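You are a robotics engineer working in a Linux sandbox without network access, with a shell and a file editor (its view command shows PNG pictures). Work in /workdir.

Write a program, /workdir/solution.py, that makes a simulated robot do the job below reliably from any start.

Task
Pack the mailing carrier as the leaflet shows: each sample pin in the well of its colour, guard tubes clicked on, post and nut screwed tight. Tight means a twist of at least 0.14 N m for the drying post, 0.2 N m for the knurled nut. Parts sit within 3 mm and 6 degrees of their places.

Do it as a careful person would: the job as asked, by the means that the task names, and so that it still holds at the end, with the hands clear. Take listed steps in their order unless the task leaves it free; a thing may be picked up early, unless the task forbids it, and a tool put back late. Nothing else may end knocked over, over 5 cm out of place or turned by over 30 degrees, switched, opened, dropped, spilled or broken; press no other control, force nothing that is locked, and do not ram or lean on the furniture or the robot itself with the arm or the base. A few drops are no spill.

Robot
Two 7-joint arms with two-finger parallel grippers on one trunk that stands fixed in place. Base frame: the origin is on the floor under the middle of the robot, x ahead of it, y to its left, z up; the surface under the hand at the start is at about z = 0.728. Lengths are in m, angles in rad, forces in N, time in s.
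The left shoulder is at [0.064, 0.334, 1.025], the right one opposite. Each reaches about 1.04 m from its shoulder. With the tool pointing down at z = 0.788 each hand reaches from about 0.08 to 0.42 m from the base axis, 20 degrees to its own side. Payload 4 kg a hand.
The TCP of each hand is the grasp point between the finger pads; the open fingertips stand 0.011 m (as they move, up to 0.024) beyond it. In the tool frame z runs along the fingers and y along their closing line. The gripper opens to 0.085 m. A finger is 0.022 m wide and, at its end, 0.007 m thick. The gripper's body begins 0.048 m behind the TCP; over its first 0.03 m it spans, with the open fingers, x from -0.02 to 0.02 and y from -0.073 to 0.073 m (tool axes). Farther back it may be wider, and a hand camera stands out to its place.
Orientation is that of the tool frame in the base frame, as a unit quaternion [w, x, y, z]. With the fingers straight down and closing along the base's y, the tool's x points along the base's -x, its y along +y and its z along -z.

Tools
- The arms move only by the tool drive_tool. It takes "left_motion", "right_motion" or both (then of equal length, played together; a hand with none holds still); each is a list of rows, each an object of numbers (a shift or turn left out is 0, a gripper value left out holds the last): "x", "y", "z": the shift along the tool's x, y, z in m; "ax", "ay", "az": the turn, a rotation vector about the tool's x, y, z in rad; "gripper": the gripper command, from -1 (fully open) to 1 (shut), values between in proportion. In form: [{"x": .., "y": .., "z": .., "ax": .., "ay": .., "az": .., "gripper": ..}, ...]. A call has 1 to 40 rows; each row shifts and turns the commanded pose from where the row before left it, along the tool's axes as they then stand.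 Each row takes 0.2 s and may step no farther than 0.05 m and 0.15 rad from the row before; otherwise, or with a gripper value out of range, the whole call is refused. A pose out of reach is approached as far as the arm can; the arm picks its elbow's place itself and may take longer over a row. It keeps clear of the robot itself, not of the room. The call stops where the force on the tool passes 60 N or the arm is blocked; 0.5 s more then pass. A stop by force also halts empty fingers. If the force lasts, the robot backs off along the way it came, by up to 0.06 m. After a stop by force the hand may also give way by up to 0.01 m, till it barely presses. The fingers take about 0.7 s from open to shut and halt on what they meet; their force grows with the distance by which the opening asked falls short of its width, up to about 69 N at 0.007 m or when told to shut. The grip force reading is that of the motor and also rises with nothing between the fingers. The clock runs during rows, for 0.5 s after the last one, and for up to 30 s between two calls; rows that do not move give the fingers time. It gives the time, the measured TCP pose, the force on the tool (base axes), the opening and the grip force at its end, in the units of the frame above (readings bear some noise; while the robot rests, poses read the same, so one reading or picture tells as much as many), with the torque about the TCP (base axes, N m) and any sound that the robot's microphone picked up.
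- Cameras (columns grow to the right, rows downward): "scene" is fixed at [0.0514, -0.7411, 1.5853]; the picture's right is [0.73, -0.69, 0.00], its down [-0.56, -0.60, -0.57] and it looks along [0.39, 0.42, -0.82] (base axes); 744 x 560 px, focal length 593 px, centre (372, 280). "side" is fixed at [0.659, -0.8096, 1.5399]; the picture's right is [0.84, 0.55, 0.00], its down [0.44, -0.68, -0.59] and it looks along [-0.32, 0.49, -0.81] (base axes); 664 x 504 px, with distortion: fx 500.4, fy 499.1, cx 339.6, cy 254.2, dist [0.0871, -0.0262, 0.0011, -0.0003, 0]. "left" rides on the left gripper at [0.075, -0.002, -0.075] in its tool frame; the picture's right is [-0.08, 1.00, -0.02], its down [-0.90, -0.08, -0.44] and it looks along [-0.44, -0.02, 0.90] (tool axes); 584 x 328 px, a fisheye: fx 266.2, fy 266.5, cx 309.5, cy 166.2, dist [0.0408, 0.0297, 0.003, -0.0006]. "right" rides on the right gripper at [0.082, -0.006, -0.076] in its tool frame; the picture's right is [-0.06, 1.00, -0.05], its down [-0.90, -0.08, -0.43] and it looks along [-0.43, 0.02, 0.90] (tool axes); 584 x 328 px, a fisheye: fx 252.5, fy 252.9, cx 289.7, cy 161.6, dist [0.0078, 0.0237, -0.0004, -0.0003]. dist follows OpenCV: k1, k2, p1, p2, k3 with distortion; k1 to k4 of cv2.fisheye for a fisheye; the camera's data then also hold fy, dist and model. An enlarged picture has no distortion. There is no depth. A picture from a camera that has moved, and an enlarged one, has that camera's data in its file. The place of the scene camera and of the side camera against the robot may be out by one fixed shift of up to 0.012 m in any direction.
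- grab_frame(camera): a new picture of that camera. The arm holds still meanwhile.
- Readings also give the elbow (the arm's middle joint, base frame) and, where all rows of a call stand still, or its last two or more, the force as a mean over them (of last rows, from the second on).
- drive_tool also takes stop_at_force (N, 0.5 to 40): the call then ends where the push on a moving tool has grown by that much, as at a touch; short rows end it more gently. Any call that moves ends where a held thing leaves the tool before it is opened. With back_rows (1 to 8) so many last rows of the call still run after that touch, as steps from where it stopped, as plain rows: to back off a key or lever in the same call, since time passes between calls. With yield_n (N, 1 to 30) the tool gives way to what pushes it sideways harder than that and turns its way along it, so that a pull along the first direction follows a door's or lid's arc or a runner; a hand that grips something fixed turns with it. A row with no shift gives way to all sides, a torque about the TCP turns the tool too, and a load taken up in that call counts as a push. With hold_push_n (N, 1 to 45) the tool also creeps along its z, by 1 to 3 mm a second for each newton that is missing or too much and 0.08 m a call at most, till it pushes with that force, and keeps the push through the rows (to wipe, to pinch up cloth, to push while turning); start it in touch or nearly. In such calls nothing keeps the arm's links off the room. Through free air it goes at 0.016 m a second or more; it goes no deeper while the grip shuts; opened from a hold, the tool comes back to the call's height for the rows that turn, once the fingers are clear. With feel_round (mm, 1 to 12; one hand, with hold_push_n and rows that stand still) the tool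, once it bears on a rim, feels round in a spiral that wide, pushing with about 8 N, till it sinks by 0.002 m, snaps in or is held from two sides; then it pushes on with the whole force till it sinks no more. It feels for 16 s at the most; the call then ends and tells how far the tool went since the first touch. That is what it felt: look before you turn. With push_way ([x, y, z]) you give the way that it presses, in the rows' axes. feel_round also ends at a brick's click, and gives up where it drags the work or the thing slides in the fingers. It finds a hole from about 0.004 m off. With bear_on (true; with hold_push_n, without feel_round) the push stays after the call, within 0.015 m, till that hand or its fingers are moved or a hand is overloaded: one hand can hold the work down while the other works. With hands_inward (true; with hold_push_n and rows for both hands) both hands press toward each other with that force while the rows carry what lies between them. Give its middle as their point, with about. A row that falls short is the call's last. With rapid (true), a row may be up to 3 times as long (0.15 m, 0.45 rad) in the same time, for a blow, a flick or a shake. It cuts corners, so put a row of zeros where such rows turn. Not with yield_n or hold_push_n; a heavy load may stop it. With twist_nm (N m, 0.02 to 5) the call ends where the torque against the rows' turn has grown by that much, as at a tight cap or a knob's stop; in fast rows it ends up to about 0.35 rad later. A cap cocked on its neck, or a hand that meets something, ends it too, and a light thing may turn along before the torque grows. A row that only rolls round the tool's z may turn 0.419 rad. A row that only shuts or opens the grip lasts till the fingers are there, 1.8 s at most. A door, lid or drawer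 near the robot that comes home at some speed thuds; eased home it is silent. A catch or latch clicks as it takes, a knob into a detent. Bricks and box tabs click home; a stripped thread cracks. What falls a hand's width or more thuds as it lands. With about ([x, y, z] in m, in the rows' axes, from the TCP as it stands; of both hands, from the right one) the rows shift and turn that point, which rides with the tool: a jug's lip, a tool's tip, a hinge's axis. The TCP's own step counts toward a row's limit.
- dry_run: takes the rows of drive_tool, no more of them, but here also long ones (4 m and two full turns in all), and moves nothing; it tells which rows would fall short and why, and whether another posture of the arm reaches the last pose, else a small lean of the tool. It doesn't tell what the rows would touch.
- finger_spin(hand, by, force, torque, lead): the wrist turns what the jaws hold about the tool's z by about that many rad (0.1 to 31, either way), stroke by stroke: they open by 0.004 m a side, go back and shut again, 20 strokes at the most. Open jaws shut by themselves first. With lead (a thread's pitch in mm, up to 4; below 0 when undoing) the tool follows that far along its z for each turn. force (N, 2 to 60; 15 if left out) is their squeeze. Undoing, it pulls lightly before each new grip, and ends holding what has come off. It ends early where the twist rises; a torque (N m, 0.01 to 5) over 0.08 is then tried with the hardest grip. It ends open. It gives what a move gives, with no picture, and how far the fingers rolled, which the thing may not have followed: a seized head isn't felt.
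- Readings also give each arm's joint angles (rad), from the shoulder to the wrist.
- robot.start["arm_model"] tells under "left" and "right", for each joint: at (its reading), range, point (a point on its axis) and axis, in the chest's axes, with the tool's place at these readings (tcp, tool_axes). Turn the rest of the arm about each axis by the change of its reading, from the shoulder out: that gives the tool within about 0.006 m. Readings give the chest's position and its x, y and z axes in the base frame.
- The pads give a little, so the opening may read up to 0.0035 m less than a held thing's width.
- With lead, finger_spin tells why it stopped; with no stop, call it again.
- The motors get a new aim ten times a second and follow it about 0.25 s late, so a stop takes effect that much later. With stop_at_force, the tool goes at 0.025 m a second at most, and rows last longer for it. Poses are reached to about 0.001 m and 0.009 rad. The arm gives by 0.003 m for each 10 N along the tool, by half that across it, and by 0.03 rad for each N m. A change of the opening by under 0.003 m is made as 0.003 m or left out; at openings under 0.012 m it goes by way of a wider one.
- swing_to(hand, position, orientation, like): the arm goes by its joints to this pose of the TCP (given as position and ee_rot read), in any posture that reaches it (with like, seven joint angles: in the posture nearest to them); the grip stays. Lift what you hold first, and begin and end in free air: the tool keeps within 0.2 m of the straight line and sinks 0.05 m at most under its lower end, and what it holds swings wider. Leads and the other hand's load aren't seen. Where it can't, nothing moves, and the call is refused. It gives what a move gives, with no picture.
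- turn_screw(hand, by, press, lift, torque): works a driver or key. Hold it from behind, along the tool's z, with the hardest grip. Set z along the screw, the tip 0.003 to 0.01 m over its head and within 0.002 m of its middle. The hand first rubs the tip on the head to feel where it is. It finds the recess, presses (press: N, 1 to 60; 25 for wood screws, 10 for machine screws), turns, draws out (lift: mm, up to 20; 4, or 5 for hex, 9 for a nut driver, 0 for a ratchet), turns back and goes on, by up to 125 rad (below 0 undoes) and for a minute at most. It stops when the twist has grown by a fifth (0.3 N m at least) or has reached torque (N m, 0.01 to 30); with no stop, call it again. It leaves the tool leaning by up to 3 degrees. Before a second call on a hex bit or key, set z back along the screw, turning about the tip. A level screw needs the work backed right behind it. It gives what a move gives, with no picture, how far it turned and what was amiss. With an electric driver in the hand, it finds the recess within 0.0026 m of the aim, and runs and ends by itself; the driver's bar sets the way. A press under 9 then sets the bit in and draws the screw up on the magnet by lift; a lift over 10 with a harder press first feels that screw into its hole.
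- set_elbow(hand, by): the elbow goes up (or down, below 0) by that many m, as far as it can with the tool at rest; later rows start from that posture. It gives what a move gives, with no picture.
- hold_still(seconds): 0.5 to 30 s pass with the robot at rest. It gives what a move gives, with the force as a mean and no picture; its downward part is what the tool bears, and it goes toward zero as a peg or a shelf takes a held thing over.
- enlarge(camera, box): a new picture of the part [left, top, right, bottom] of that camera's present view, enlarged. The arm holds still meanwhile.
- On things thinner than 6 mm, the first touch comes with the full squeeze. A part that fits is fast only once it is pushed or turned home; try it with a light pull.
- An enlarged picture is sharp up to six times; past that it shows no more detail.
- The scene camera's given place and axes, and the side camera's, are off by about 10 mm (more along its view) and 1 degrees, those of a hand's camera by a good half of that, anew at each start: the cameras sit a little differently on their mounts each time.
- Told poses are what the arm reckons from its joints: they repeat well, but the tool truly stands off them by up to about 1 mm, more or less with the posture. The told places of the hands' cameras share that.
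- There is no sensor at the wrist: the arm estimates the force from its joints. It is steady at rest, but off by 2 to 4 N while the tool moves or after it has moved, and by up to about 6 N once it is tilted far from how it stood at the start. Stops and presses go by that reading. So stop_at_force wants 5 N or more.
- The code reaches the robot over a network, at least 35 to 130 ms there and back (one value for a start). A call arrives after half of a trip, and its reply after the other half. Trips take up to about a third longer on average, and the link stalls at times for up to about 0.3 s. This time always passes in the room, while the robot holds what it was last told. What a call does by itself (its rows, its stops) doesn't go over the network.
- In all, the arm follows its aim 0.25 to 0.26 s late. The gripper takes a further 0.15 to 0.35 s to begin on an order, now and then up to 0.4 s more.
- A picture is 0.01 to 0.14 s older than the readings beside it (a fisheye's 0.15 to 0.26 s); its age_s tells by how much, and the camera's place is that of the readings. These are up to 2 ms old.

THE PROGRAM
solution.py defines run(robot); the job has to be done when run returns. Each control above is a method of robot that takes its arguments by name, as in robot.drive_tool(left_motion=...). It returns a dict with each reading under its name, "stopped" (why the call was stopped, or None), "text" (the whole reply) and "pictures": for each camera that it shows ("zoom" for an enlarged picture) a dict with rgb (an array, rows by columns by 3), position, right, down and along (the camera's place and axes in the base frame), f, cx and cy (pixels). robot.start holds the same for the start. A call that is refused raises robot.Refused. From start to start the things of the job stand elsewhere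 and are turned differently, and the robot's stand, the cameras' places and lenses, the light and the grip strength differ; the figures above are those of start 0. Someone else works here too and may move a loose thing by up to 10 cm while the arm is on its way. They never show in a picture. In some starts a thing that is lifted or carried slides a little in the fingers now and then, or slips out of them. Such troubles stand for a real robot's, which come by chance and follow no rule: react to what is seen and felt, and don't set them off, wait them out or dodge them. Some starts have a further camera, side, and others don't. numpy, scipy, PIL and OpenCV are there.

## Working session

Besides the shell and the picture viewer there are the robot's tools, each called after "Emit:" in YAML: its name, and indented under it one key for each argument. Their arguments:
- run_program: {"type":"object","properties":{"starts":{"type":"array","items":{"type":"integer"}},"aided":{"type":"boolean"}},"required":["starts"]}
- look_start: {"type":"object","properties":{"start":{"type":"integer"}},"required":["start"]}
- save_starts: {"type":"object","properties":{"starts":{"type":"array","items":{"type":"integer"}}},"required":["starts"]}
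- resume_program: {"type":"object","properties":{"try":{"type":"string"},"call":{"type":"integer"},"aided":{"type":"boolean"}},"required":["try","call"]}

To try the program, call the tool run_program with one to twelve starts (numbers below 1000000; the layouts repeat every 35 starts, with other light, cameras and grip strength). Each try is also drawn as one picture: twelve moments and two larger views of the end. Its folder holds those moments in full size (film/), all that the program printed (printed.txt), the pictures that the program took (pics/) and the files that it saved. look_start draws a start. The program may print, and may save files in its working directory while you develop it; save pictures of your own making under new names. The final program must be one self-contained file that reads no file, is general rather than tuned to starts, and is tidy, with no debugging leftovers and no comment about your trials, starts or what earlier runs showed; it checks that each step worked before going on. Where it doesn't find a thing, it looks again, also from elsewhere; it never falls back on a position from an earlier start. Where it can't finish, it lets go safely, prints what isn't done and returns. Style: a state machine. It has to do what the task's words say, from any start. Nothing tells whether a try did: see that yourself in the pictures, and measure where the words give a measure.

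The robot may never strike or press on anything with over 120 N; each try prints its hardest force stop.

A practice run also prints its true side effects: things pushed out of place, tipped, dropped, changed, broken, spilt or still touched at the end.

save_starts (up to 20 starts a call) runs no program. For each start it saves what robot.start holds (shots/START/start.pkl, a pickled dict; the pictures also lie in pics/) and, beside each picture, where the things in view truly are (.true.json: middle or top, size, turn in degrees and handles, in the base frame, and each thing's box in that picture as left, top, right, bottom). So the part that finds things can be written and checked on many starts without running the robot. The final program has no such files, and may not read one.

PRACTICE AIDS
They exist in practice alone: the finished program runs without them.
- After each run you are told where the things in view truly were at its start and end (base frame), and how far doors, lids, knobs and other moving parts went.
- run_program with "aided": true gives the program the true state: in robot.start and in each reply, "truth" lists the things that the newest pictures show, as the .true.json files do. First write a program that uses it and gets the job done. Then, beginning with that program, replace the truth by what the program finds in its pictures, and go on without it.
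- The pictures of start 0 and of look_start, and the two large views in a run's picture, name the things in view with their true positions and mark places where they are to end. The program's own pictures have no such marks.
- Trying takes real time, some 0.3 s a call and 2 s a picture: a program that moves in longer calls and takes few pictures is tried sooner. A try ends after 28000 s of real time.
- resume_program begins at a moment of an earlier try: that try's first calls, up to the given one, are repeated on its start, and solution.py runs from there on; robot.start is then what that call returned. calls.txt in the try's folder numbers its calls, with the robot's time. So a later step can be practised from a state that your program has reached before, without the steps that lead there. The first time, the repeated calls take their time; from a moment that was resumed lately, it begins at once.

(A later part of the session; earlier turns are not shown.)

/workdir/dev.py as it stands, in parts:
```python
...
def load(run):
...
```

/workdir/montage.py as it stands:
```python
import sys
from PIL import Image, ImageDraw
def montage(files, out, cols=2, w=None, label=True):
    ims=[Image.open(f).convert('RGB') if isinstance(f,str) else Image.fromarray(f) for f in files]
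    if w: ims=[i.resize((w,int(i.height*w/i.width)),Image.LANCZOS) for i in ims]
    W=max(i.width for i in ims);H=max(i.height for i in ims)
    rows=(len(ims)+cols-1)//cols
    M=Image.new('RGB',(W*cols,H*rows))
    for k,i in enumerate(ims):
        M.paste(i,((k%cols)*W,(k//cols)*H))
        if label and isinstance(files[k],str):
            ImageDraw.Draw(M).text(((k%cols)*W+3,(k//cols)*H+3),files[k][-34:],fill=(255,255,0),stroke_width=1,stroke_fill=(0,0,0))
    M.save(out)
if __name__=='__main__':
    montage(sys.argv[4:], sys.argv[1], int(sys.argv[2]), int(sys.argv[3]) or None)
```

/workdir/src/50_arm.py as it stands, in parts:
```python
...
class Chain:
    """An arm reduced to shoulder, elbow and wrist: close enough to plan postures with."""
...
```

View /workdir/runs/014_start3/film.png

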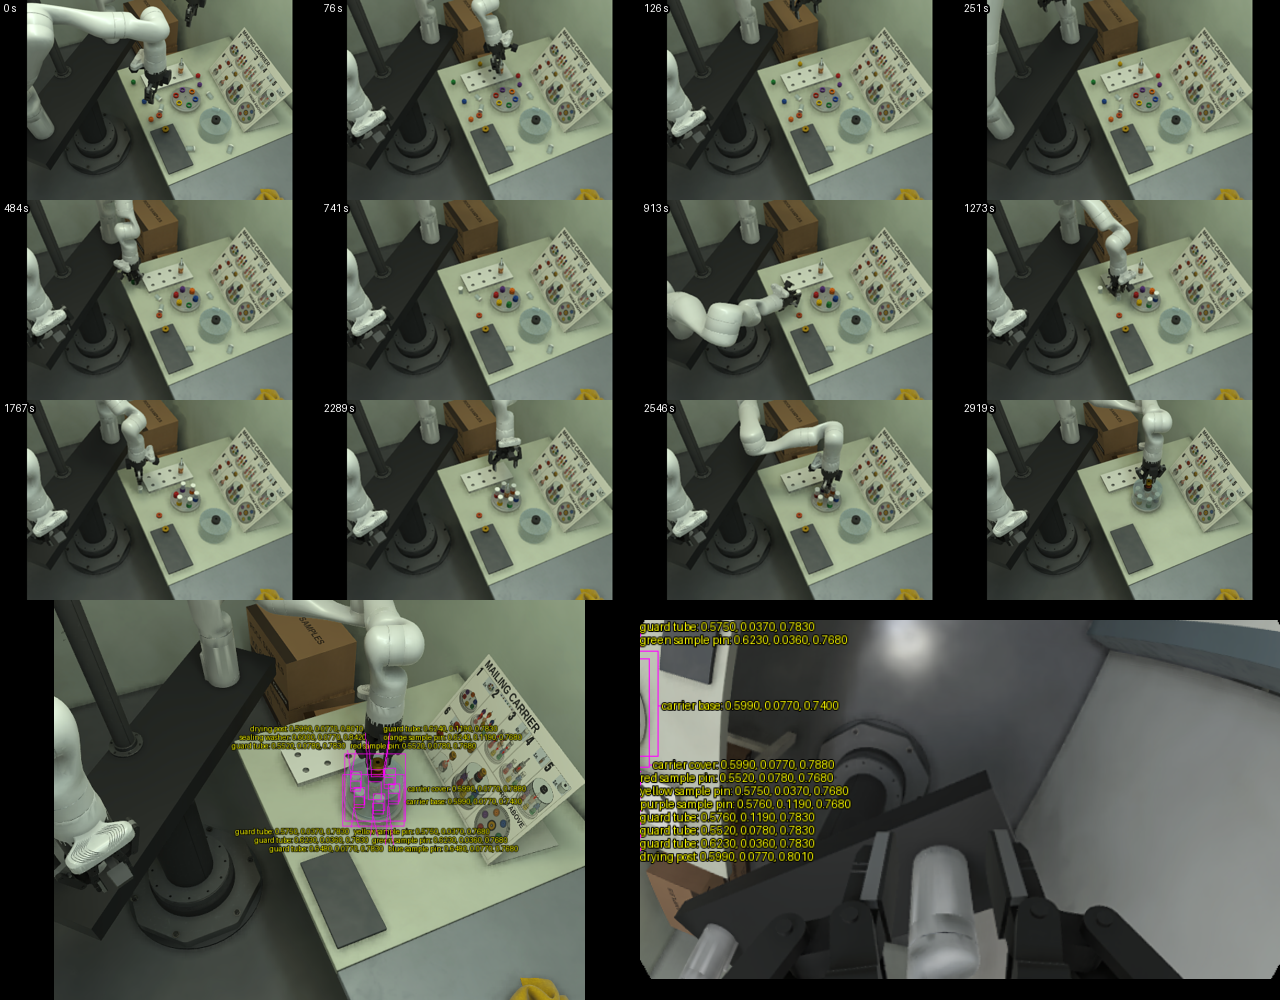

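```bash
cd /workdir && cat > astray.py <<'E'
import sys,re,glob,ast
for d in sorted(glob.glob('runs/'+sys.argv[1]+'*')):
    last={}
    for l in open(d+'/spy.txt'):
        m=re.match(r'(\d+) (\S+) (\S*) (drive_tool|swing_to|set_elbow) (l|r) .* p (\[[^\]]*\]).* q (\[[^\]]*\])(.*)',l)
        if not m: continue
        q=ast.literal_eval(m[7]); h=m[5]; p=last.get(h,q)
        bad=lambda q: abs(q[4])>1.8 or abs(q[2])>1.4
        cross=p[5]*q[5]<0
        if bad(q)!=bad(p) or (m[4]!='set_elbow' and 'out of reach' in m[8]) or m[4]=='swing_to' or (len(sys.argv)>2 and cross):
            print(d[5:],m[1],m[3],m[4][:5],h,p,'->',q,'X' if cross else '',m[8][40:150])
        last[h]=q
E
python3 astray.py 014 | sed 's/, / /g'; python3 astray.py 014 x | grep -c ' X '; python3 - <<'E'
import pickle
s=pickle.load(open('/workdir/shots/0/start.pkl','rb'))
for h in ('left','right'): print(s['arm_model'][h]['range'])
exec(open('/workdir/dev.py').read())
for h in ('left','right'):
    c=Chain(s['arm_model'][h],s['chest position']); print(c.links,c.signs,c.shoulder)
E
```

```text
014_start3 739 state/approach/travel drive l [0.0 1.0 -0.2 2.3 1.2 -0.9 0.1] -> [1.3 0.9 1.0 1.7 2.3 -1.1 -2.5]  
014_start3 873 inspect/look_down/travel drive l [-2.8 -1.6 -1.6 2.0 -0.3 -1.3 -1.4] -> [-1.8 -1.8 -2.1 2.5 -0.9 -1.1 -1.4]   far as the arm can: row 16 (row 16: joint 4 at its end (1 is at the shoulder); short by 0.004 m and 0.035 rad
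014_start3 875 look_down/travel/swing swing l [-1.7 -2.0 -1.9 2.5 -0.7 -0.9 -1.6] -> [0.6 0.3 -0.1 1.8 -0.2 0.9 0.8] X ']
014_start3 1134 screw drive l [-0.0 1.3 -1.4 1.2 1.2 1.5 2.6] -> [-0.0 1.5 -1.7 1.2 1.5 1.8 3.1]   far as the arm can: row 3 (row 3: joint 7 at its end (1 is at the shoulder); short by 0.0 m and 0.052 rad)' 
014_start3 1141 screw drive l [-0.0 1.5 -1.8 1.2 1.6 1.8 3.1] -> [-0.0 1.5 -1.8 1.2 1.6 1.8 3.1]   far as the arm can: row 2 (row 2: joint 7 at its end (1 is at the shoulder); short by 0.0 m and 0.279 rad)' 
014_start3 1148 screw drive l [-0.0 1.5 -1.8 1.2 1.6 1.8 3.1] -> [-0.0 1.5 -1.8 1.2 1.6 1.8 3.1]   far as the arm can: row 2 (row 2: joint 7 at its end (1 is at the shoulder); short by 0.0 m and 0.279 rad)' 
014_start3 1156 state/recover/rise drive l [-0.0 1.5 -1.8 1.2 1.6 1.8 3.1] -> [-0.0 1.5 -1.9 1.2 1.7 1.9 3.1]   far as the arm can: row 4 (row 4: joint 7 at its end (1 is at the shoulder); short by 0.011 m and 0.017 rad)'
014_start3 1157 inspect/look_down/travel drive l [-0.0 1.5 -1.9 1.2 1.7 1.9 3.1] -> [-0.3 0.8 -1.1 1.6 0.8 1.0 -0.0]  ']
014_start3 1177 screw drive l [-0.0 1.2 -1.2 1.2 1.0 1.4 1.0] -> [-0.0 1.5 -1.8 1.2 1.6 1.8 3.1]   far as the arm can: row 10 (row 10: joint 7 at its end (1 is at the shoulder); short by 0.0 m and 0.279 rad)'
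014_start3 1184 screw drive l [-0.0 1.5 -1.8 1.2 1.6 1.8 3.1] -> [-0.0 1.5 -1.8 1.2 1.6 1.8 3.1]   far as the arm can: row 2 (row 2: joint 7 at its end (1 is at the shoulder); short by 0.0 m and 0.279 rad)' 
014_start3 1191 screw drive l [-0.0 1.5 -1.8 1.2 1.6 1.8 3.1] -> [-0.0 1.5 -1.8 1.2 1.6 1.8 3.1]   far as the arm can: row 2 (row 2: joint 7 at its end (1 is at the shoulder); short by 0.0 m and 0.279 rad)' 
014_start3 1198 screw drive l [-0.0 1.5 -1.8 1.2 1.6 1.8 3.1] -> [-0.0 1.5 -1.8 1.2 1.6 1.8 3.1]   far as the arm can: row 2 (row 2: joint 7 at its end (1 is at the shoulder); short by 0.001 m and 0.297 rad)'
014_start3 1206 state/recover/rise drive l [-0.0 1.5 -1.8 1.2 1.6 1.8 3.1] -> [-0.0 1.5 -1.8 1.2 1.6 1.8 3.1]   far as the arm can: row 3 (row 3: joint 7 at its end (1 is at the shoulder); short by 0.009 m and 0.0 rad)' 
014_start3 1207 inspect/look_down/travel drive l [-0.0 1.5 -1.8 1.2 1.6 1.8 3.1] -> [-0.3 0.9 -1.2 1.6 0.8 1.0 -0.0]  ']
014_start3 1227 screw drive l [0.1 1.0 -0.7 1.2 0.6 1.2 0.9] -> [-0.0 1.6 -1.9 1.2 1.7 1.9 3.1]   far as the arm can: row 10 (row 10: joint 7 at its end (1 is at the shoulder); short by 0.002 m and 0.192 rad
014_start3 1234 screw drive l [-0.0 1.5 -1.9 1.2 1.7 1.9 3.1] -> [-0.0 1.5 -1.9 1.2 1.6 1.8 3.1]   far as the arm can: row 2 (row 2: joint 7 at its end (1 is at the shoulder); short by 0.0 m and 0.279 rad)' 
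014_start3 1241 screw drive l [-0.0 1.5 -1.8 1.2 1.6 1.8 3.1] -> [-0.0 1.5 -1.8 1.2 1.6 1.8 3.1]   far as the arm can: row 2 (row 2: joint 7 at its end (1 is at the shoulder); short by 0.001 m and 0.279 rad)'
014_start3 1248 screw drive l [-0.0 1.5 -1.8 1.2 1.6 1.8 3.1] -> [-0.0 1.5 -1.8 1.2 1.6 1.8 3.1]   far as the arm can: row 2 (row 2: joint 7 at its end (1 is at the shoulder); short by 0.0 m and 0.279 rad)' 
014_start3 1256 state/recover/rise drive l [-0.0 1.5 -1.8 1.2 1.6 1.8 3.1] -> [-0.0 1.5 -1.8 1.2 1.6 1.8 3.1]   far as the arm can: row 1 (row 1: joint 7 at its end (1 is at the shoulder); short by 0.008 m and 0.0 rad)' 
014_start3 1257 inspect/look_down/travel drive l [-0.0 1.5 -1.8 1.2 1.6 1.8 3.1] -> [-0.3 0.9 -1.2 1.6 0.8 1.0 -0.0]  ']
014_start3 1277 screw drive l [0.1 1.0 -0.8 1.2 0.7 1.2 1.1] -> [-0.0 1.5 -1.8 1.2 1.6 1.8 3.1]   far as the arm can: row 9 (row 9: joint 7 at its end (1 is at the shoulder); short by 0.0 m and 0.087 rad)' 
014_start3 1284 screw drive l [-0.0 1.5 -1.8 1.2 1.6 1.8 3.1] -> [-0.0 1.5 -1.8 1.2 1.6 1.8 3.1]   far as the arm can: row 2 (row 2: joint 7 at its end (1 is at the shoulder); short by 0.0 m and 0.279 rad)' 
014_start3 1291 screw drive l [-0.0 1.5 -1.8 1.2 1.6 1.8 3.1] -> [-0.0 1.5 -1.8 1.2 1.6 1.8 3.1]   far as the arm can: row 2 (row 2: joint 7 at its end (1 is at the shoulder); short by 0.0 m and 0.279 rad)' 
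014_start3 1298 screw drive l [-0.0 1.5 -1.8 1.2 1.6 1.8 3.1] -> [-0.0 1.5 -1.8 1.2 1.6 1.8 3.1]   far as the arm can: row 2 (row 2: joint 7 at its end (1 is at the shoulder); short by 0.001 m and 0.297 rad)'
014_start3 1306 state/recover/rise drive l [-0.0 1.5 -1.7 1.2 1.6 1.8 3.1] -> [-0.0 1.5 -1.8 1.2 1.6 1.8 3.1]   far as the arm can: row 3 (row 3: joint 7 at its end (1 is at the shoulder); short by 0.007 m and 0.0 rad)' 
014_start3 1307 inspect/look_down/travel drive l [-0.0 1.5 -1.8 1.2 1.6 1.8 3.1] -> [-0.3 0.9 -1.2 1.6 0.8 1.0 -0.0]  ']
014_start3 1327 screw drive l [0.1 1.0 -0.7 1.2 0.6 1.2 1.1] -> [-0.0 1.5 -1.7 1.2 1.5 1.8 3.1]   far as the arm can: row 9 (row 9: joint 7 at its end (1 is at the shoulder); short by 0.0 m and 0.105 rad)' 
014_start3 1334 screw drive l [-0.0 1.5 -1.8 1.2 1.6 1.8 3.1] -> [-0.0 1.5 -1.8 1.2 1.6 1.8 3.1]   far as the arm can: row 2 (row 2: joint 7 at its end (1 is at the shoulder); short by 0.0 m and 0.279 rad)' 
014_start3 1341 screw drive l [-0.0 1.5 -1.8 1.2 1.6 1.8 3.1] -> [-0.0 1.5 -1.8 1.2 1.6 1.8 3.1]   far as the arm can: row 2 (row 2: joint 7 at its end (1 is at the shoulder); short by 0.0 m and 0.297 rad)' 
014_start3 1348 screw drive l [-0.0 1.5 -1.8 1.2 1.6 1.8 3.1] -> [-0.0 1.5 -1.8 1.2 1.6 1.8 3.1]   far as the arm can: row 2 (row 2: joint 7 at its end (1 is at the shoulder); short by 0.0 m and 0.297 rad)' 
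014_start3 1356 state/recover/rise drive l [-0.0 1.5 -1.8 1.2 1.6 1.8 3.1] -> [-0.0 1.5 -1.8 1.2 1.6 1.8 3.1]   far as the arm can: row 2 (row 2: joint 7 at its end (1 is at the shoulder); short by 0.011 m and 0.0 rad)' 
014_start3 1357 inspect/look_down/travel drive l [-0.0 1.5 -1.8 1.2 1.6 1.8 3.1] -> [-0.3 0.8 -1.1 1.6 0.8 1.0 -0.0]  ']
014_start3 1377 screw drive l [0.1 1.0 -0.8 1.2 0.7 1.2 1.2] -> [-0.0 1.5 -1.8 1.2 1.6 1.8 3.1]   far as the arm can: row 9 (row 9: joint 7 at its end (1 is at the shoulder); short by 0.002 m and 0.244 rad)'
014_start3 1385 tighten/idle_twist drive l [-0.0 1.5 -1.8 1.2 1.6 1.8 3.1] -> [-0.0 1.5 -1.8 1.2 1.6 1.8 3.1]   far as the arm can: row 1 (row 1: joint 7 at its end (1 is at the shoulder); short by 0.0 m and 0.052 rad)' 
014_start3 1386 tighten/idle_twist drive l [-0.0 1.5 -1.8 1.2 1.6 1.8 3.1] -> [-0.0 1.5 -1.8 1.2 1.6 1.8 3.1]   far as the arm can: row 1 (row 1: joint 7 at its end (1 is at the shoulder); short by 0.0 m and 0.052 rad)' 
014_start3 1387 tighten/idle_twist drive l [-0.0 1.5 -1.8 1.2 1.6 1.8 3.1] -> [-0.0 1.5 -1.8 1.2 1.6 1.8 3.1]   far as the arm can: row 1 (row 1: joint 7 at its end (1 is at the shoulder); short by 0.0 m and 0.052 rad)' 
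014_start3 1388 tighten/idle_twist drive l [-0.0 1.5 -1.8 1.2 1.6 1.8 3.1] -> [-0.0 1.5 -1.8 1.2 1.6 1.8 3.1]   far as the arm can: row 1 (row 1: joint 7 at its end (1 is at the shoulder); short by 0.0 m and 0.052 rad)' 
014_start3 1389 tighten/idle_twist drive l [-0.0 1.5 -1.8 1.2 1.6 1.8 3.1] -> [-0.0 1.5 -1.8 1.2 1.6 1.8 3.1]   far as the arm can: row 1 (row 1: joint 7 at its end (1 is at the shoulder); short by 0.0 m and 0.052 rad)' 
014_start3 1390 tighten/idle_twist drive l [-0.0 1.5 -1.8 1.2 1.6 1.8 3.1] -> [-0.0 1.5 -1.8 1.2 1.6 1.8 3.1]   far as the arm can: row 1 (row 1: joint 7 at its end (1 is at the shoulder); short by 0.0 m and 0.052 rad)' 
014_start3 1391 tighten/idle_twist drive l [-0.0 1.5 -1.8 1.2 1.6 1.8 3.1] -> [-0.0 1.5 -1.8 1.2 1.6 1.8 3.1]   far as the arm can: row 1 (row 1: joint 7 at its end (1 is at the shoulder); short by 0.0 m and 0.052 rad)' 
014_start3 1392 tighten/idle_twist drive l [-0.0 1.5 -1.8 1.2 1.6 1.8 3.1] -> [-0.0 1.5 -1.8 1.2 1.6 1.8 3.1]   far as the arm can: row 1 (row 1: joint 7 at its end (1 is at the shoulder); short by 0.0 m and 0.052 rad)' 
014_start3 1393 tighten/idle_twist drive l [-0.0 1.5 -1.8 1.2 1.6 1.8 3.1] -> [-0.0 1.5 -1.8 1.2 1.6 1.8 3.1]   far as the arm can: row 1 (row 1: joint 7 at its end (1 is at the shoulder); short by 0.0 m and 0.052 rad)' 
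014_start3 1394 tighten/idle_twist drive l [-0.0 1.5 -1.8 1.2 1.6 1.8 3.1] -> [-0.0 1.5 -1.8 1.2 1.6 1.8 3.1]   far as the arm can: row 1 (row 1: joint 7 at its end (1 is at the shoulder); short by 0.0 m and 0.052 rad)' 
014_start3 1395 tighten/idle_twist drive l [-0.0 1.5 -1.8 1.2 1.6 1.8 3.1] -> [-0.0 1.5 -1.8 1.2 1.6 1.8 3.1]   far as the arm can: row 1 (row 1: joint 7 at its end (1 is at the shoulder); short by 0.0 m and 0.052 rad)' 
014_start3 1396 tighten/idle_twist drive l [-0.0 1.5 -1.8 1.2 1.6 1.8 3.1] -> [-0.0 1.5 -1.8 1.2 1.6 1.8 3.1]   far as the arm can: row 1 (row 1: joint 7 at its end (1 is at the shoulder); short by 0.0 m and 0.052 rad)' 
014_start3 1404 tighten/press drive l [-0.0 1.5 -1.7 1.2 1.5 1.8 3.1] -> [-0.0 1.5 -1.7 1.2 1.5 1.8 3.1]   far as the arm can: row 5 (row 5: joint 7 at its end (1 is at the shoulder); short by 0.0 m and 0.035 rad)' 
014_start3 1407 tighten/press drive l [-0.0 1.5 -1.7 1.2 1.5 1.8 3.1] -> [-0.0 1.5 -1.8 1.2 1.6 1.8 3.1]   far as the arm can: row 5 (row 5: joint 7 at its end (1 is at the shoulder); short by 0.0 m and 0.052 rad)' 
014_start3 1410 tighten/press drive l [-0.0 1.5 -1.8 1.2 1.6 1.8 3.1] -> [-0.0 1.5 -1.8 1.2 1.6 1.8 3.1]   far as the arm can: row 5 (row 5: joint 7 at its end (1 is at the shoulder); short by 0.0 m and 0.052 rad)' 
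014_start3 1413 tighten/press drive l [-0.0 1.5 -1.8 1.2 1.6 1.8 3.1] -> [-0.0 1.5 -1.8 1.2 1.6 1.8 3.1]   far as the arm can: row 5 (row 5: joint 7 at its end (1 is at the shoulder); short by 0.0 m and 0.052 rad)' 
014_start3 1416 tighten/press drive l [-0.0 1.5 -1.8 1.2 1.6 1.8 3.1] -> [-0.0 1.5 -1.8 1.2 1.6 1.8 3.1]   far as the arm can: row 1 (row 1: joint 7 at its end (1 is at the shoulder); short by 0.0 m and 0.0 rad)' 's
014_start3 1419 tighten/press drive l [-0.0 1.5 -1.8 1.2 1.6 1.8 3.1] -> [-0.0 1.5 -1.8 1.2 1.6 1.8 3.1]   far as the arm can: row 1 (row 1: joint 7 at its end (1 is at the shoulder); short by 0.0 m and 0.0 rad)' 's
014_start3 1422 tighten/press drive l [-0.0 1.5 -1.8 1.2 1.6 1.8 3.1] -> [-0.0 1.5 -1.8 1.2 1.6 1.8 3.1]   far as the arm can: row 1 (row 1: joint 7 at its end (1 is at the shoulder); short by 0.0 m and 0.0 rad)' 's
014_start3 1425 tighten/press drive l [-0.0 1.5 -1.8 1.2 1.6 1.8 3.1] -> [-0.0 1.5 -1.8 1.2 1.6 1.8 3.1]   far as the arm can: row 1 (row 1: joint 7 at its end (1 is at the shoulder); short by 0.0 m and 0.0 rad)' 's
014_start3 1428 tighten/press drive l [-0.0 1.5 -1.8 1.2 1.6 1.8 3.1] -> [-0.0 1.5 -1.8 1.2 1.6 1.8 3.1]   far as the arm can: row 1 (row 1: joint 7 at its end (1 is at the shoulder); short by 0.0 m and 0.0 rad)' 's
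014_start3 1431 tighten/press drive l [-0.0 1.5 -1.8 1.2 1.6 1.8 3.1] -> [-0.0 1.5 -1.8 1.2 1.6 1.8 3.1]   far as the arm can: row 1 (row 1: joint 7 at its end (1 is at the shoulder); short by 0.0 m and 0.0 rad)' 's
014_start3 1434 tighten/press drive l [-0.0 1.5 -1.8 1.2 1.6 1.8 3.1] -> [-0.0 1.5 -1.8 1.2 1.6 1.8 3.1]   far as the arm can: row 1 (row 1: joint 7 at its end (1 is at the shoulder); short by 0.0 m and 0.0 rad)' 's
014_start3 1437 tighten/press drive l [-0.0 1.5 -1.8 1.2 1.6 1.8 3.1] -> [-0.0 1.5 -1.8 1.2 1.6 1.8 3.1]   far as the arm can: row 1 (row 1: joint 7 at its end (1 is at the shoulder); short by 0.0 m and 0.0 rad)' 's
014_start3 1440 tighten/press drive l [-0.0 1.5 -1.8 1.2 1.6 1.8 3.1] -> [-0.0 1.5 -1.8 1.2 1.6 1.8 3.1]   far as the arm can: row 1 (row 1: joint 7 at its end (1 is at the shoulder); short by 0.0 m and 0.0 rad)' 's
014_start3 1443 tighten/press drive l [-0.0 1.5 -1.8 1.2 1.6 1.8 3.1] -> [-0.0 1.5 -1.8 1.2 1.6 1.8 3.1]   far as the arm can: row 1 (row 1: joint 7 at its end (1 is at the shoulder); short by 0.0 m and 0.0 rad)' 's
014_start3 1446 tighten/press drive l [-0.0 1.5 -1.8 1.2 1.6 1.8 3.1] -> [-0.0 1.5 -1.8 1.2 1.6 1.8 3.1]   far as the arm can: row 1 (row 1: joint 7 at its end (1 is at the shoulder); short by 0.0 m and 0.0 rad)' 's
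014_start3 1449 tighten/press drive l [-0.0 1.5 -1.8 1.2 1.6 1.8 3.1] -> [-0.0 1.5 -1.8 1.2 1.6 1.8 3.1]   far as the arm can: row 1 (row 1: joint 7 at its end (1 is at the shoulder); short by 0.0 m and 0.0 rad)' 's
014_start3 1452 tighten/press drive l [-0.0 1.5 -1.8 1.2 1.6 1.8 3.1] -> [-0.0 1.5 -1.8 1.2 1.6 1.8 3.1]   far as the arm can: row 1 (row 1: joint 7 at its end (1 is at the shoulder); short by 0.0 m and 0.0 rad)' 's
014_start3 1455 tighten/press drive l [-0.0 1.5 -1.8 1.2 1.6 1.8 3.1] -> [-0.0 1.5 -1.8 1.2 1.6 1.8 3.1]   far as the arm can: row 1 (row 1: joint 7 at its end (1 is at the shoulder); short by 0.0 m and 0.0 rad)' 's
014_start3 1458 tighten/press drive l [-0.0 1.5 -1.8 1.2 1.6 1.8 3.1] -> [-0.0 1.5 -1.8 1.2 1.6 1.8 3.1]   far as the arm can: row 1 (row 1: joint 7 at its end (1 is at the shoulder); short by 0.0 m and 0.0 rad)' 's
014_start3 1461 tighten/press drive l [-0.0 1.5 -1.8 1.2 1.6 1.8 3.1] -> [-0.0 1.5 -1.8 1.2 1.6 1.8 3.1]   far as the arm can: row 1 (row 1: joint 7 at its end (1 is at the shoulder); short by 0.0 m and 0.0 rad)' 's
014_start3 1464 tighten/press drive l [-0.0 1.5 -1.8 1.2 1.6 1.8 3.1] -> [-0.0 1.5 -1.8 1.2 1.6 1.8 3.1]   far as the arm can: row 1 (row 1: joint 7 at its end (1 is at the shoulder); short by 0.0 m and 0.0 rad)' 's
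014_start3 1467 tighten/press drive l [-0.0 1.5 -1.8 1.2 1.6 1.8 3.1] -> [-0.0 1.5 -1.8 1.2 1.6 1.8 3.1]   far as the arm can: row 1 (row 1: joint 7 at its end (1 is at the shoulder); short by 0.0 m and 0.0 rad)' 's
014_start3 1470 tighten/press drive l [-0.0 1.5 -1.8 1.2 1.6 1.8 3.1] -> [-0.0 1.5 -1.8 1.2 1.6 1.8 3.1]   far as the arm can: row 1 (row 1: joint 7 at its end (1 is at the shoulder); short by 0.0 m and 0.0 rad)' 's
014_start3 1473 tighten/press drive l [-0.0 1.5 -1.8 1.2 1.6 1.8 3.1] -> [-0.0 1.5 -1.8 1.2 1.6 1.8 3.1]   far as the arm can: row 1 (row 1: joint 7 at its end (1 is at the shoulder); short by 0.0 m and 0.0 rad)' 's
014_start3 1476 tighten/press drive l [-0.0 1.5 -1.8 1.2 1.6 1.8 3.1] -> [-0.0 1.5 -1.8 1.2 1.6 1.8 3.1]   far as the arm can: row 1 (row 1: joint 7 at its end (1 is at the shoulder); short by 0.0 m and 0.0 rad)' 's
014_start3 1479 tighten/press drive l [-0.0 1.5 -1.8 1.2 1.6 1.8 3.1] -> [-0.0 1.5 -1.8 1.2 1.6 1.8 3.1]   far as the arm can: row 1 (row 1: joint 7 at its end (1 is at the shoulder); short by 0.0 m and 0.0 rad)' 's
014_start3 1482 tighten/press drive l [-0.0 1.5 -1.8 1.2 1.6 1.8 3.1] -> [-0.0 1.5 -1.8 1.2 1.6 1.8 3.1]   far as the arm can: row 1 (row 1: joint 7 at its end (1 is at the shoulder); short by 0.0 m and 0.0 rad)' 's
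014_start3 1485 tighten/press drive l [-0.0 1.5 -1.8 1.2 1.6 1.8 3.1] -> [-0.0 1.5 -1.8 1.2 1.6 1.8 3.1]   far as the arm can: row 1 (row 1: joint 7 at its end (1 is at the shoulder); short by 0.0 m and 0.0 rad)' 's
< truncated lines 74-472 >
... 1.1 1.6 1.9 3.1] -> [-0.2 1.5 -2.1 1.1 1.7 2.1 3.1]   far as the arm can: row 3 (row 3: joint 6 7 at its end (1 is at the shoulder); short by 0.011 m and 0.0 rad)
014_start9 1785 inspect/look_down/travel drive l [-0.2 1.5 -2.1 1.1 1.7 2.1 3.1] -> [-0.6 0.8 -1.1 1.6 0.7 1.0 0.1]  
014_start9 1805 screw drive l [-0.2 1.0 -1.1 1.1 0.9 1.4 1.0] -> [-0.2 1.5 -1.9 1.1 1.6 1.9 3.1]   far as the arm can: row 9 (row 9: joint 7 at its end (1 is at the shoulder); short by 0.002 m and 0.07 rad)']
014_start9 1812 screw drive l [-0.2 1.4 -1.9 1.2 1.6 1.9 3.1] -> [-0.2 1.4 -1.9 1.2 1.6 1.9 3.1]   far as the arm can: row 2 (row 2: joint 7 at its end (1 is at the shoulder); short by 0.0 m and 0.279 rad)']
014_start9 1819 screw drive l [-0.2 1.4 -1.9 1.1 1.6 1.9 3.1] -> [-0.2 1.4 -1.9 1.1 1.6 1.9 3.1]   far as the arm can: row 2 (row 2: joint 7 at its end (1 is at the shoulder); short by 0.0 m and 0.279 rad)']
014_start9 1826 screw drive l [-0.2 1.4 -1.9 1.1 1.6 1.9 3.1] -> [-0.2 1.4 -1.9 1.1 1.6 1.9 3.1]   far as the arm can: row 2 (row 2: joint 7 at its end (1 is at the shoulder); short by 0.0 m and 0.279 rad)']
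014_start9 1833 screw drive l [-0.2 1.5 -1.9 1.1 1.6 1.9 3.1] -> [-0.2 1.5 -1.9 1.1 1.6 1.9 3.1]   far as the arm can: row 2 (row 2: joint 7 at its end (1 is at the shoulder); short by 0.0 m and 0.279 rad)']
014_start9 1840 screw drive l [-0.2 1.5 -1.9 1.1 1.6 1.9 3.1] -> [-0.2 1.5 -1.9 1.1 1.6 1.9 3.1]   far as the arm can: row 2 (row 2: joint 7 at its end (1 is at the shoulder); short by 0.0 m and 0.279 rad)']
014_start9 1847 screw drive l [-0.2 1.4 -1.9 1.1 1.6 1.9 3.1] -> [-0.2 1.4 -1.9 1.1 1.6 1.9 3.1]   far as the arm can: row 2 (row 2: joint 7 at its end (1 is at the shoulder); short by 0.001 m and 0.297 rad)'
014_start9 1856 inspect/look_down/travel drive l [-0.2 1.5 -2.1 1.1 1.7 2.1 3.1] -> [-0.6 0.8 -1.2 1.6 0.7 1.0 0.1]  
014_start9 1876 screw drive l [-0.1 0.9 -0.7 1.1 0.6 1.3 1.2] -> [-0.2 1.4 -1.9 1.1 1.6 1.9 3.1]   far as the arm can: row 9 (row 9: joint 7 at its end (1 is at the shoulder); short by 0.001 m and 0.14 rad)']
014_start9 1883 screw drive l [-0.2 1.5 -1.9 1.1 1.6 1.9 3.1] -> [-0.2 1.5 -1.9 1.1 1.6 1.9 3.1]   far as the arm can: row 2 (row 2: joint 7 at its end (1 is at the shoulder); short by 0.0 m and 0.279 rad)']
014_start9 1890 screw drive l [-0.2 1.5 -1.9 1.1 1.6 1.9 3.0] -> [-0.2 1.4 -1.9 1.1 1.6 1.9 3.1]   far as the arm can: row 2 (row 2: joint 7 at its end (1 is at the shoulder); short by 0.0 m and 0.279 rad)']
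014_start9 1898 state/recover/rise drive l [-0.2 1.4 -1.9 1.1 1.6 1.9 3.1] -> [-0.2 1.4 -1.9 1.1 1.6 1.9 3.1]   far as the arm can: row 1 (row 1: joint 7 at its end (1 is at the shoulder); short by 0.011 m and 0.017 rad)'
014_start9 1899 inspect/look_down/travel drive l [-0.2 1.4 -1.9 1.1 1.6 1.9 3.1] -> [-0.6 0.8 -1.2 1.6 0.7 1.0 0.1]  
014_start9 1919 screw drive l [-0.2 1.1 -1.1 1.1 0.9 1.4 1.1] -> [-0.3 1.4 -1.8 1.1 1.5 1.8 3.1]   far as the arm can: row 9 (row 9: joint 7 at its end (1 is at the shoulder); short by 0.0 m and 0.14 rad)']
014_start9 1926 screw drive l [-0.3 1.4 -1.8 1.1 1.5 1.8 3.1] -> [-0.2 1.5 -1.9 1.1 1.6 1.9 3.1]   far as the arm can: row 2 (row 2: joint 7 at its end (1 is at the shoulder); short by 0.0 m and 0.279 rad)']
014_start9 1933 screw drive l [-0.2 1.5 -1.9 1.1 1.6 1.9 3.1] -> [-0.2 1.5 -2.0 1.1 1.7 2.0 3.1]   far as the arm can: row 2 (row 2: joint 7 at its end (1 is at the shoulder); short by 0.001 m and 0.279 rad)'
014_start9 1941 state/recover/rise drive l [-0.2 1.5 -2.0 1.1 1.7 2.0 3.1] -> [-0.2 1.5 -2.0 1.1 1.7 2.0 3.1]   far as the arm can: row 1 (row 1: joint 7 at its end (1 is at the shoulder); short by 0.011 m and 0.017 rad)'
014_start9 1942 inspect/look_down/travel drive l [-0.2 1.5 -2.0 1.1 1.7 2.0 3.1] -> [-0.6 0.8 -1.1 1.6 0.7 1.0 0.1]  
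014_start9 1962 screw drive l [-0.1 0.9 -0.8 1.1 0.6 1.3 1.2] -> [-0.2 1.5 -1.9 1.1 1.6 2.0 3.1]   far as the arm can: row 9 (row 9: joint 7 at its end (1 is at the shoulder); short by 0.001 m and 0.175 rad)'
014_start9 1969 screw drive l [-0.2 1.5 -1.9 1.1 1.6 1.9 3.1] -> [-0.2 1.5 -1.9 1.1 1.6 1.9 3.1]   far as the arm can: row 2 (row 2: joint 7 at its end (1 is at the shoulder); short by 0.0 m and 0.279 rad)']
014_start9 1976 screw drive l [-0.2 1.5 -1.9 1.1 1.6 1.9 3.1] -> [-0.2 1.5 -1.9 1.1 1.6 1.9 3.1]   far as the arm can: row 2 (row 2: joint 7 at its end (1 is at the shoulder); short by 0.001 m and 0.297 rad)'
014_start9 1983 screw drive l [-0.2 1.4 -1.9 1.1 1.6 1.9 3.1] -> [-0.2 1.5 -1.9 1.1 1.6 1.9 3.1]   far as the arm can: row 2 (row 2: joint 7 at its end (1 is at the shoulder); short by 0.0 m and 0.279 rad)']
014_start9 1991 state/recover/rise drive l [-0.2 1.5 -1.9 1.1 1.6 1.9 3.1] -> [-0.2 1.5 -2.1 1.1 1.7 2.0 3.1]   far as the arm can: row 3 (row 3: joint 6 7 at its end (1 is at the shoulder); short by 0.011 m and 0.0 rad)
014_start9 1992 inspect/look_down/travel drive l [-0.2 1.5 -2.1 1.1 1.7 2.0 3.1] -> [-0.6 0.8 -1.1 1.6 0.7 1.0 0.1]  
014_start9 2012 screw drive l [-0.2 1.0 -0.9 1.1 0.8 1.3 1.0] -> [-0.2 1.5 -1.9 1.2 1.6 1.9 3.1]   far as the arm can: row 10 (row 10: joint 7 at its end (1 is at the shoulder); short by 0.002 m and 0.227 rad
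014_start9 2019 screw drive l [-0.2 1.5 -1.9 1.2 1.6 1.9 3.1] -> [-0.2 1.5 -1.9 1.2 1.6 1.9 3.1]   far as the arm can: row 2 (row 2: joint 7 at its end (1 is at the shoulder); short by 0.0 m and 0.279 rad)']
014_start9 2026 screw drive l [-0.2 1.5 -1.9 1.2 1.6 1.9 3.1] -> [-0.2 1.5 -1.9 1.2 1.6 1.9 3.1]   far as the arm can: row 2 (row 2: joint 7 at its end (1 is at the shoulder); short by 0.0 m and 0.279 rad)']
014_start9 2033 screw drive l [-0.2 1.4 -1.9 1.1 1.6 1.9 3.1] -> [-0.2 1.4 -1.9 1.1 1.6 1.9 3.1]   far as the arm can: row 2 (row 2: joint 7 at its end (1 is at the shoulder); short by 0.001 m and 0.297 rad)'
014_start9 2041 state/recover/rise drive l [-0.2 1.4 -1.9 1.1 1.6 1.9 3.1] -> [-0.2 1.4 -1.9 1.1 1.6 1.9 3.1]   far as the arm can: row 1 (row 1: joint 7 at its end (1 is at the shoulder); short by 0.011 m and 0.0 rad)']
014_start9 2042 inspect/look_down/travel drive l [-0.2 1.4 -1.9 1.1 1.6 1.9 3.1] -> [-0.6 0.8 -1.2 1.6 0.7 1.0 0.1]  
014_start9 2062 screw drive l [-0.1 0.9 -0.6 1.2 0.5 1.2 1.0] -> [-0.3 1.4 -1.8 1.1 1.5 1.8 3.1]   far as the arm can: row 10 (row 10: joint 7 at its end (1 is at the shoulder); short by 0.0 m and 0.14 rad)']
014_start9 2069 screw drive l [-0.3 1.4 -1.8 1.2 1.5 1.8 3.1] -> [-0.2 1.5 -1.9 1.2 1.6 1.9 3.1]   far as the arm can: row 2 (row 2: joint 7 at its end (1 is at the shoulder); short by 0.0 m and 0.262 rad)']
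014_start9 2077 tighten/idle_twist drive l [-0.2 1.4 -1.8 1.1 1.5 1.9 3.1] -> [-0.2 1.4 -1.8 1.1 1.5 1.9 3.1]   far as the arm can: row 1 (row 1: joint 7 at its end (1 is at the shoulder); short by 0.002 m and 0.07 rad)']
014_start9 2078 tighten/idle_twist drive l [-0.2 1.4 -1.8 1.1 1.5 1.9 3.1] -> [-0.2 1.4 -1.9 1.1 1.6 1.9 3.1]   far as the arm can: row 2 (row 2: joint 7 at its end (1 is at the shoulder); short by 0.0 m and 0.052 rad)']
014_start9 2079 tighten/idle_twist drive l [-0.2 1.4 -1.9 1.1 1.6 1.9 3.1] -> [-0.2 1.4 -1.9 1.1 1.6 1.9 3.1]   far as the arm can: row 1 (row 1: joint 7 at its end (1 is at the shoulder); short by 0.0 m and 0.052 rad)']
014_start9 2080 tighten/idle_twist drive l [-0.2 1.4 -1.9 1.1 1.6 1.9 3.1] -> [-0.2 1.4 -1.9 1.1 1.6 1.9 3.1]   far as the arm can: row 1 (row 1: joint 7 at its end (1 is at the shoulder); short by 0.0 m and 0.052 rad)']
014_start9 2081 tighten/idle_twist drive l [-0.2 1.4 -1.9 1.1 1.6 1.9 3.1] -> [-0.2 1.4 -1.9 1.1 1.6 1.9 3.1]   far as the arm can: row 1 (row 1: joint 7 at its end (1 is at the shoulder); short by 0.0 m and 0.052 rad)']
014_start9 2082 tighten/idle_twist drive l [-0.2 1.4 -1.9 1.1 1.6 1.9 3.1] -> [-0.2 1.4 -1.9 1.1 1.6 1.9 3.1]   far as the arm can: row 1 (row 1: joint 7 at its end (1 is at the shoulder); short by 0.0 m and 0.052 rad)']
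014_start9 2083 tighten/idle_twist drive l [-0.2 1.4 -1.9 1.1 1.6 1.9 3.1] -> [-0.2 1.4 -1.9 1.1 1.6 1.9 3.1]   far as the arm can: row 1 (row 1: joint 7 at its end (1 is at the shoulder); short by 0.0 m and 0.052 rad)']
014_start9 2084 tighten/idle_twist drive l [-0.2 1.4 -1.9 1.1 1.6 1.9 3.1] -> [-0.2 1.4 -1.9 1.1 1.6 1.9 3.1]   far as the arm can: row 1 (row 1: joint 7 at its end (1 is at the shoulder); short by 0.0 m and 0.052 rad)']
014_start9 2085 tighten/idle_twist drive l [-0.2 1.4 -1.9 1.1 1.6 1.9 3.1] -> [-0.2 1.4 -1.9 1.1 1.6 1.9 3.1]   far as the arm can: row 1 (row 1: joint 7 at its end (1 is at the shoulder); short by 0.0 m and 0.052 rad)']
014_start9 2086 tighten/idle_twist drive l [-0.2 1.4 -1.9 1.1 1.6 1.9 3.1] -> [-0.2 1.4 -1.9 1.1 1.6 1.9 3.1]   far as the arm can: row 1 (row 1: joint 7 at its end (1 is at the shoulder); short by 0.0 m and 0.052 rad)']
014_start9 2087 tighten/idle_twist drive l [-0.2 1.4 -1.9 1.1 1.6 1.9 3.1] -> [-0.2 1.4 -1.9 1.1 1.6 1.9 3.1]   far as the arm can: row 1 (row 1: joint 7 at its end (1 is at the shoulder); short by 0.0 m and 0.052 rad)']
014_start9 2088 tighten/idle_twist drive l [-0.2 1.4 -1.9 1.1 1.6 1.9 3.1] -> [-0.2 1.4 -1.9 1.1 1.6 1.9 3.1]   far as the arm can: row 1 (row 1: joint 7 at its end (1 is at the shoulder); short by 0.0 m and 0.052 rad)']
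014_start9 2096 tighten/press drive l [-0.2 1.4 -1.8 1.1 1.6 1.9 3.1] -> [-0.2 1.4 -1.8 1.1 1.5 1.9 3.1]   far as the arm can: row 5 (row 5: joint 7 at its end (1 is at the shoulder); short by 0.0 m and 0.035 rad)']
014_start9 2099 tighten/press drive l [-0.2 1.4 -1.8 1.1 1.5 1.9 3.1] -> [-0.2 1.5 -1.9 1.1 1.6 1.9 3.1]   far as the arm can: row 5 (row 5: joint 7 at its end (1 is at the shoulder); short by 0.0 m and 0.052 rad)']
014_start9 2102 tighten/press drive l [-0.2 1.5 -1.9 1.1 1.6 1.9 3.1] -> [-0.2 1.4 -1.9 1.1 1.6 1.9 3.1]   far as the arm can: row 5 (row 5: joint 7 at its end (1 is at the shoulder); short by 0.0 m and 0.052 rad)']
014_start9 2105 tighten/press drive l [-0.2 1.4 -1.9 1.1 1.6 1.9 3.1] -> [-0.3 1.4 -1.9 1.1 1.6 1.9 3.1]   far as the arm can: row 5 (row 5: joint 7 at its end (1 is at the shoulder); short by 0.0 m and 0.052 rad)']
014_start9 2108 tighten/press drive l [-0.3 1.4 -1.9 1.1 1.6 1.9 3.1] -> [-0.3 1.4 -1.9 1.1 1.6 1.9 3.1]   far as the arm can: row 5 (row 5: joint 7 at its end (1 is at the shoulder); short by 0.0 m and 0.052 rad)']
014_start9 2111 tighten/press drive l [-0.3 1.4 -1.9 1.1 1.6 1.9 3.1] -> [-0.3 1.4 -1.9 1.1 1.6 1.9 3.1]   far as the arm can: row 5 (row 5: joint 7 at its end (1 is at the shoulder); short by 0.0 m and 0.052 rad)']
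014_start9 2114 tighten/press drive l [-0.3 1.4 -1.9 1.1 1.6 1.9 3.1] -> [-0.3 1.5 -1.9 1.2 1.6 1.9 3.1]   far as the arm can: row 5 (row 5: joint 7 at its end (1 is at the shoulder); short by 0.0 m and 0.052 rad)']
014_start9 2117 tighten/press drive l [-0.3 1.5 -1.9 1.2 1.6 1.9 3.1] -> [-0.3 1.4 -1.9 1.2 1.6 1.9 3.1]   far as the arm can: row 4 (row 4: joint 7 at its end (1 is at the shoulder); short by 0.0 m and 0.0 rad)']
014_start9 2120 tighten/press drive l [-0.3 1.4 -1.9 1.2 1.6 1.9 3.1] -> [-0.3 1.4 -1.9 1.2 1.6 1.9 3.1]   far as the arm can: row 3 (row 3: joint 7 at its end (1 is at the shoulder); short by 0.0 m and 0.0 rad)']
014_start9 2123 tighten/press drive l [-0.3 1.4 -1.9 1.2 1.6 1.9 3.1] -> [-0.3 1.4 -1.9 1.2 1.6 1.9 3.1]   far as the arm can: row 5 (row 5: joint 7 at its end (1 is at the shoulder); short by 0.0 m and 0.052 rad)']
014_start9 2126 tighten/press drive l [-0.3 1.4 -1.9 1.2 1.6 1.9 3.1] -> [-0.3 1.4 -1.9 1.2 1.6 1.9 3.1]   far as the arm can: row 5 (row 5: joint 7 at its end (1 is at the shoulder); short by 0.0 m and 0.052 rad)']
014_start9 2129 tighten/press drive l [-0.3 1.4 -1.9 1.2 1.6 1.9 3.1] -> [-0.3 1.4 -1.9 1.2 1.6 1.9 3.1]   far as the arm can: row 5 (row 5: joint 7 at its end (1 is at the shoulder); short by 0.0 m and 0.052 rad)']
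014_start9 2132 tighten/press drive l [-0.3 1.4 -1.9 1.2 1.6 1.9 3.1] -> [-0.3 1.4 -1.9 1.2 1.6 1.9 3.1]   far as the arm can: row 5 (row 5: joint 7 at its end (1 is at the shoulder); short by 0.0 m and 0.052 rad)']
014_start9 2135 tighten/press drive l [-0.3 1.4 -1.9 1.2 1.6 1.9 3.1] -> [-0.3 1.4 -1.9 1.2 1.6 1.9 3.1]   far as the arm can: row 5 (row 5: joint 7 at its end (1 is at the shoulder); short by 0.0 m and 0.052 rad)']
014_start9 2138 tighten/press drive l [-0.3 1.4 -1.9 1.2 1.6 1.9 3.1] -> [-0.3 1.4 -1.9 1.2 1.6 1.9 3.1]   far as the arm can: row 5 (row 5: joint 7 at its end (1 is at the shoulder); short by 0.0 m and 0.052 rad)']
014_start9 2141 tighten/press drive l [-0.3 1.4 -1.9 1.2 1.6 1.9 3.1] -> [-0.3 1.4 -1.9 1.2 1.6 1.9 3.1]   far as the arm can: row 5 (row 5: joint 7 at its end (1 is at the shoulder); short by 0.0 m and 0.052 rad)']
014_start9 2144 tighten/press drive l [-0.3 1.4 -1.9 1.2 1.6 1.9 3.1] -> [-0.3 1.4 -1.9 1.2 1.6 1.9 3.1]   far as the arm can: row 5 (row 5: joint 7 at its end (1 is at the shoulder); short by 0.0 m and 0.052 rad)']
014_start9 2147 tighten/press drive l [-0.3 1.4 -1.9 1.2 1.6 1.9 3.1] -> [-0.3 1.5 -1.9 1.2 1.6 1.9 3.1]   far as the arm can: row 5 (row 5: joint 7 at its end (1 is at the shoulder); short by 0.0 m and 0.052 rad)']
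014_start9 2150 tighten/press drive l [-0.3 1.5 -1.9 1.2 1.6 1.9 3.1] -> [-0.3 1.5 -1.9 1.2 1.6 1.9 3.1]   far as the arm can: row 5 (row 5: joint 7 at its end (1 is at the shoulder); short by 0.0 m and 0.052 rad)']
014_start9 2153 tighten/press drive l [-0.3 1.5 -1.9 1.2 1.6 1.9 3.1] -> [-0.3 1.5 -1.9 1.2 1.6 1.9 3.1]   far as the arm can: row 5 (row 5: joint 7 at its end (1 is at the shoulder); short by 0.0 m and 0.052 rad)']
014_start9 2156 tighten/press drive l [-0.3 1.5 -1.9 1.2 1.6 1.9 3.1] -> [-0.3 1.4 -1.9 1.2 1.6 1.9 3.1]   far as the arm can: row 2 (row 2: joint 7 at its end (1 is at the shoulder); short by 0.0 m and 0.0 rad)']
014_start9 2159 tighten/press drive l [-0.3 1.4 -1.9 1.2 1.6 1.9 3.1] -> [-0.3 1.4 -1.9 1.2 1.6 1.9 3.1]   far as the arm can: row 2 (row 2: joint 7 at its end (1 is at the shoulder); short by 0.0 m and 0.0 rad)']
014_start9 2162 recover/ease_off/press drive l [-0.3 1.4 -1.9 1.2 1.6 1.9 3.1] -> [-0.3 1.4 -1.9 1.2 1.6 1.9 3.1]   far as the arm can: row 1 (row 1: joint 7 at its end (1 is at the shoulder); short by 0.0 m and 0.0 rad)']
014_start9 2163 state/recover/rise drive l [-0.3 1.4 -1.9 1.2 1.6 1.9 3.1] -> [-0.3 1.4 -1.9 1.2 1.6 1.9 3.1]   far as the arm can: row 1 (row 1: joint 7 at its end (1 is at the shoulder); short by 0.007 m and 0.035 rad)'
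014_start9 2164 find_carrier/look_down/travel drive l [-0.3 1.4 -1.9 1.2 1.6 1.9 3.1] -> [-0.3 0.3 -0.8 1.1 0.3 1.5 -0.1]  
70
[[-3.05433, 3.05433], [-2.19911, 2.19911], [-3.05433, 3.05433], [0.03491, 2.53073], [-3.05433, 3.05433], [-2.04204, 2.04204], [-3.05433, 3.05433]]
[[-3.05433, 3.05433], [-2.19911, 2.19911], [-3.05433, 3.05433], [0.03491, 2.53073], [-3.05433, 3.05433], [-2.04204, 2.04204], [-3.05433, 3.05433]]
[0.421 0.314 0.31 ] [-1.  1.  1.  1.  1.  1.  1.] [0.06  0.33  1.025]
[0.421 0.314 0.31 ] [ 1.  1. -1.  1. -1.  1. -1.] [ 0.06  -0.33   1.025]
```

```bash
cd /workdir && python3 astray.py 014 x | sed 's/, / /g' | grep travel | grep -v ' 3\.[01]\] ->' | awk '{print substr($0,5,150)}' | sed 's/state.//; s/drive //' > tmp/a.txt; grep -vc ' X' tmp/a.txt; grep -v ' X' tmp/a.txt | head; python3 - <<'E'
import re
for l in open('/workdir/tmp/a.txt'):
    if ' X' in l:
        a,b=[list(map(float,x.split())) for x in re.findall(r'\[([^\]]*)\]',l)[:2]]
        s=a[5]/(a[5]-b[5]); print(round(a[4]+s*(b[4]-a[4]),1),end=' ')
E
```

```text
11
start3 739 approach/travel l [0.0 1.0 -0.2 2.3 1.2 -0.9 0.1] -> [1.3 0.9 1.0 1.7 2.3 -1.1 -2.5]  
start3 873 inspect/look_down/travel l [-2.8 -1.6 -1.6 2.0 -0.3 -1.3 -1.4] -> [-1.8 -1.8 -2.1 2.5 -0.9 -1.1 -1.4]   far as the arm can: row 16 (r
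start3 1722 inspect/look_down/travel l [1.0 1.3 1.7 1.2 -1.4 1.8 -2.8] -> [0.8 1.1 1.0 0.7 -1.0 1.4 0.3]  ']
start4 686 approach/travel l [-0.1 1.0 -0.2 1.8 1.1 -0.7 -0.3] -> [0.7 1.2 1.1 0.8 2.2 -1.5 -2.9]  
start4 751 approach/travel r [0.3 1.1 -0.1 2.3 1.3 -1.2 0.3] -> [1.7 0.8 1.0 1.8 2.4 -1.0 -2.5]  
start7 586 approach/travel r [-0.1 1.0 -0.2 2.1 1.2 -0.8 -0.0] -> [1.2 1.0 1.0 1.5 2.3 -1.2 -2.6]  
start7 990 inspect/look_down/travel l [1.0 1.4 1.7 1.0 -1.5 1.8 -3.1] -> [1.2 0.9 1.3 1.4 -0.9 1.2 0.0]  
start7 1244 inspect/look_down/travel l [1.0 1.4 1.7 1.0 -1.5 1.7 -3.1] -> [1.2 0.9 1.3 1.4 -0.9 1.2 0.0]  
start7 1483 inspect/look_down/travel l [1.0 1.4 1.7 1.0 -1.5 1.8 -3.1] -> [1.2 0.9 1.3 1.4 -0.9 1.2 0.0]  
start7 1734 inspect/look_down/travel l [1.0 1.3 1.7 1.0 -1.4 1.8 -2.8] -> [1.1 1.3 1.4 0.9 -1.1 1.2 -0.2]  
0.3 0.8 0.2 0.5 0.3 1.8 0.2 0.4 0.8 -0.4 0.1 0.3 -0.2 0.4 -0.1 -0.2 -0.1 -0.2 0.7 1.8 0.6 1.7 0.3 0.1 0.1 -0.6 -0.2 -0.4 -0.2 -0.5 -0.7 -0.7 0.3 0.5 -0.7 -0.5 0.2 0.8 -0.0 0.8 0.6 1.6 0.6 0.8 0.2 0.7 0.5 0.6 -0.2 -0.3 0.5 0.9 0.2 -0.1 -0.5 -0.4 -0.6 -0.9 0.2 0.1 0.4 0.8 0.7 0.9 -0.3 0.4 0.6 0.3 0.6 0.3 
```

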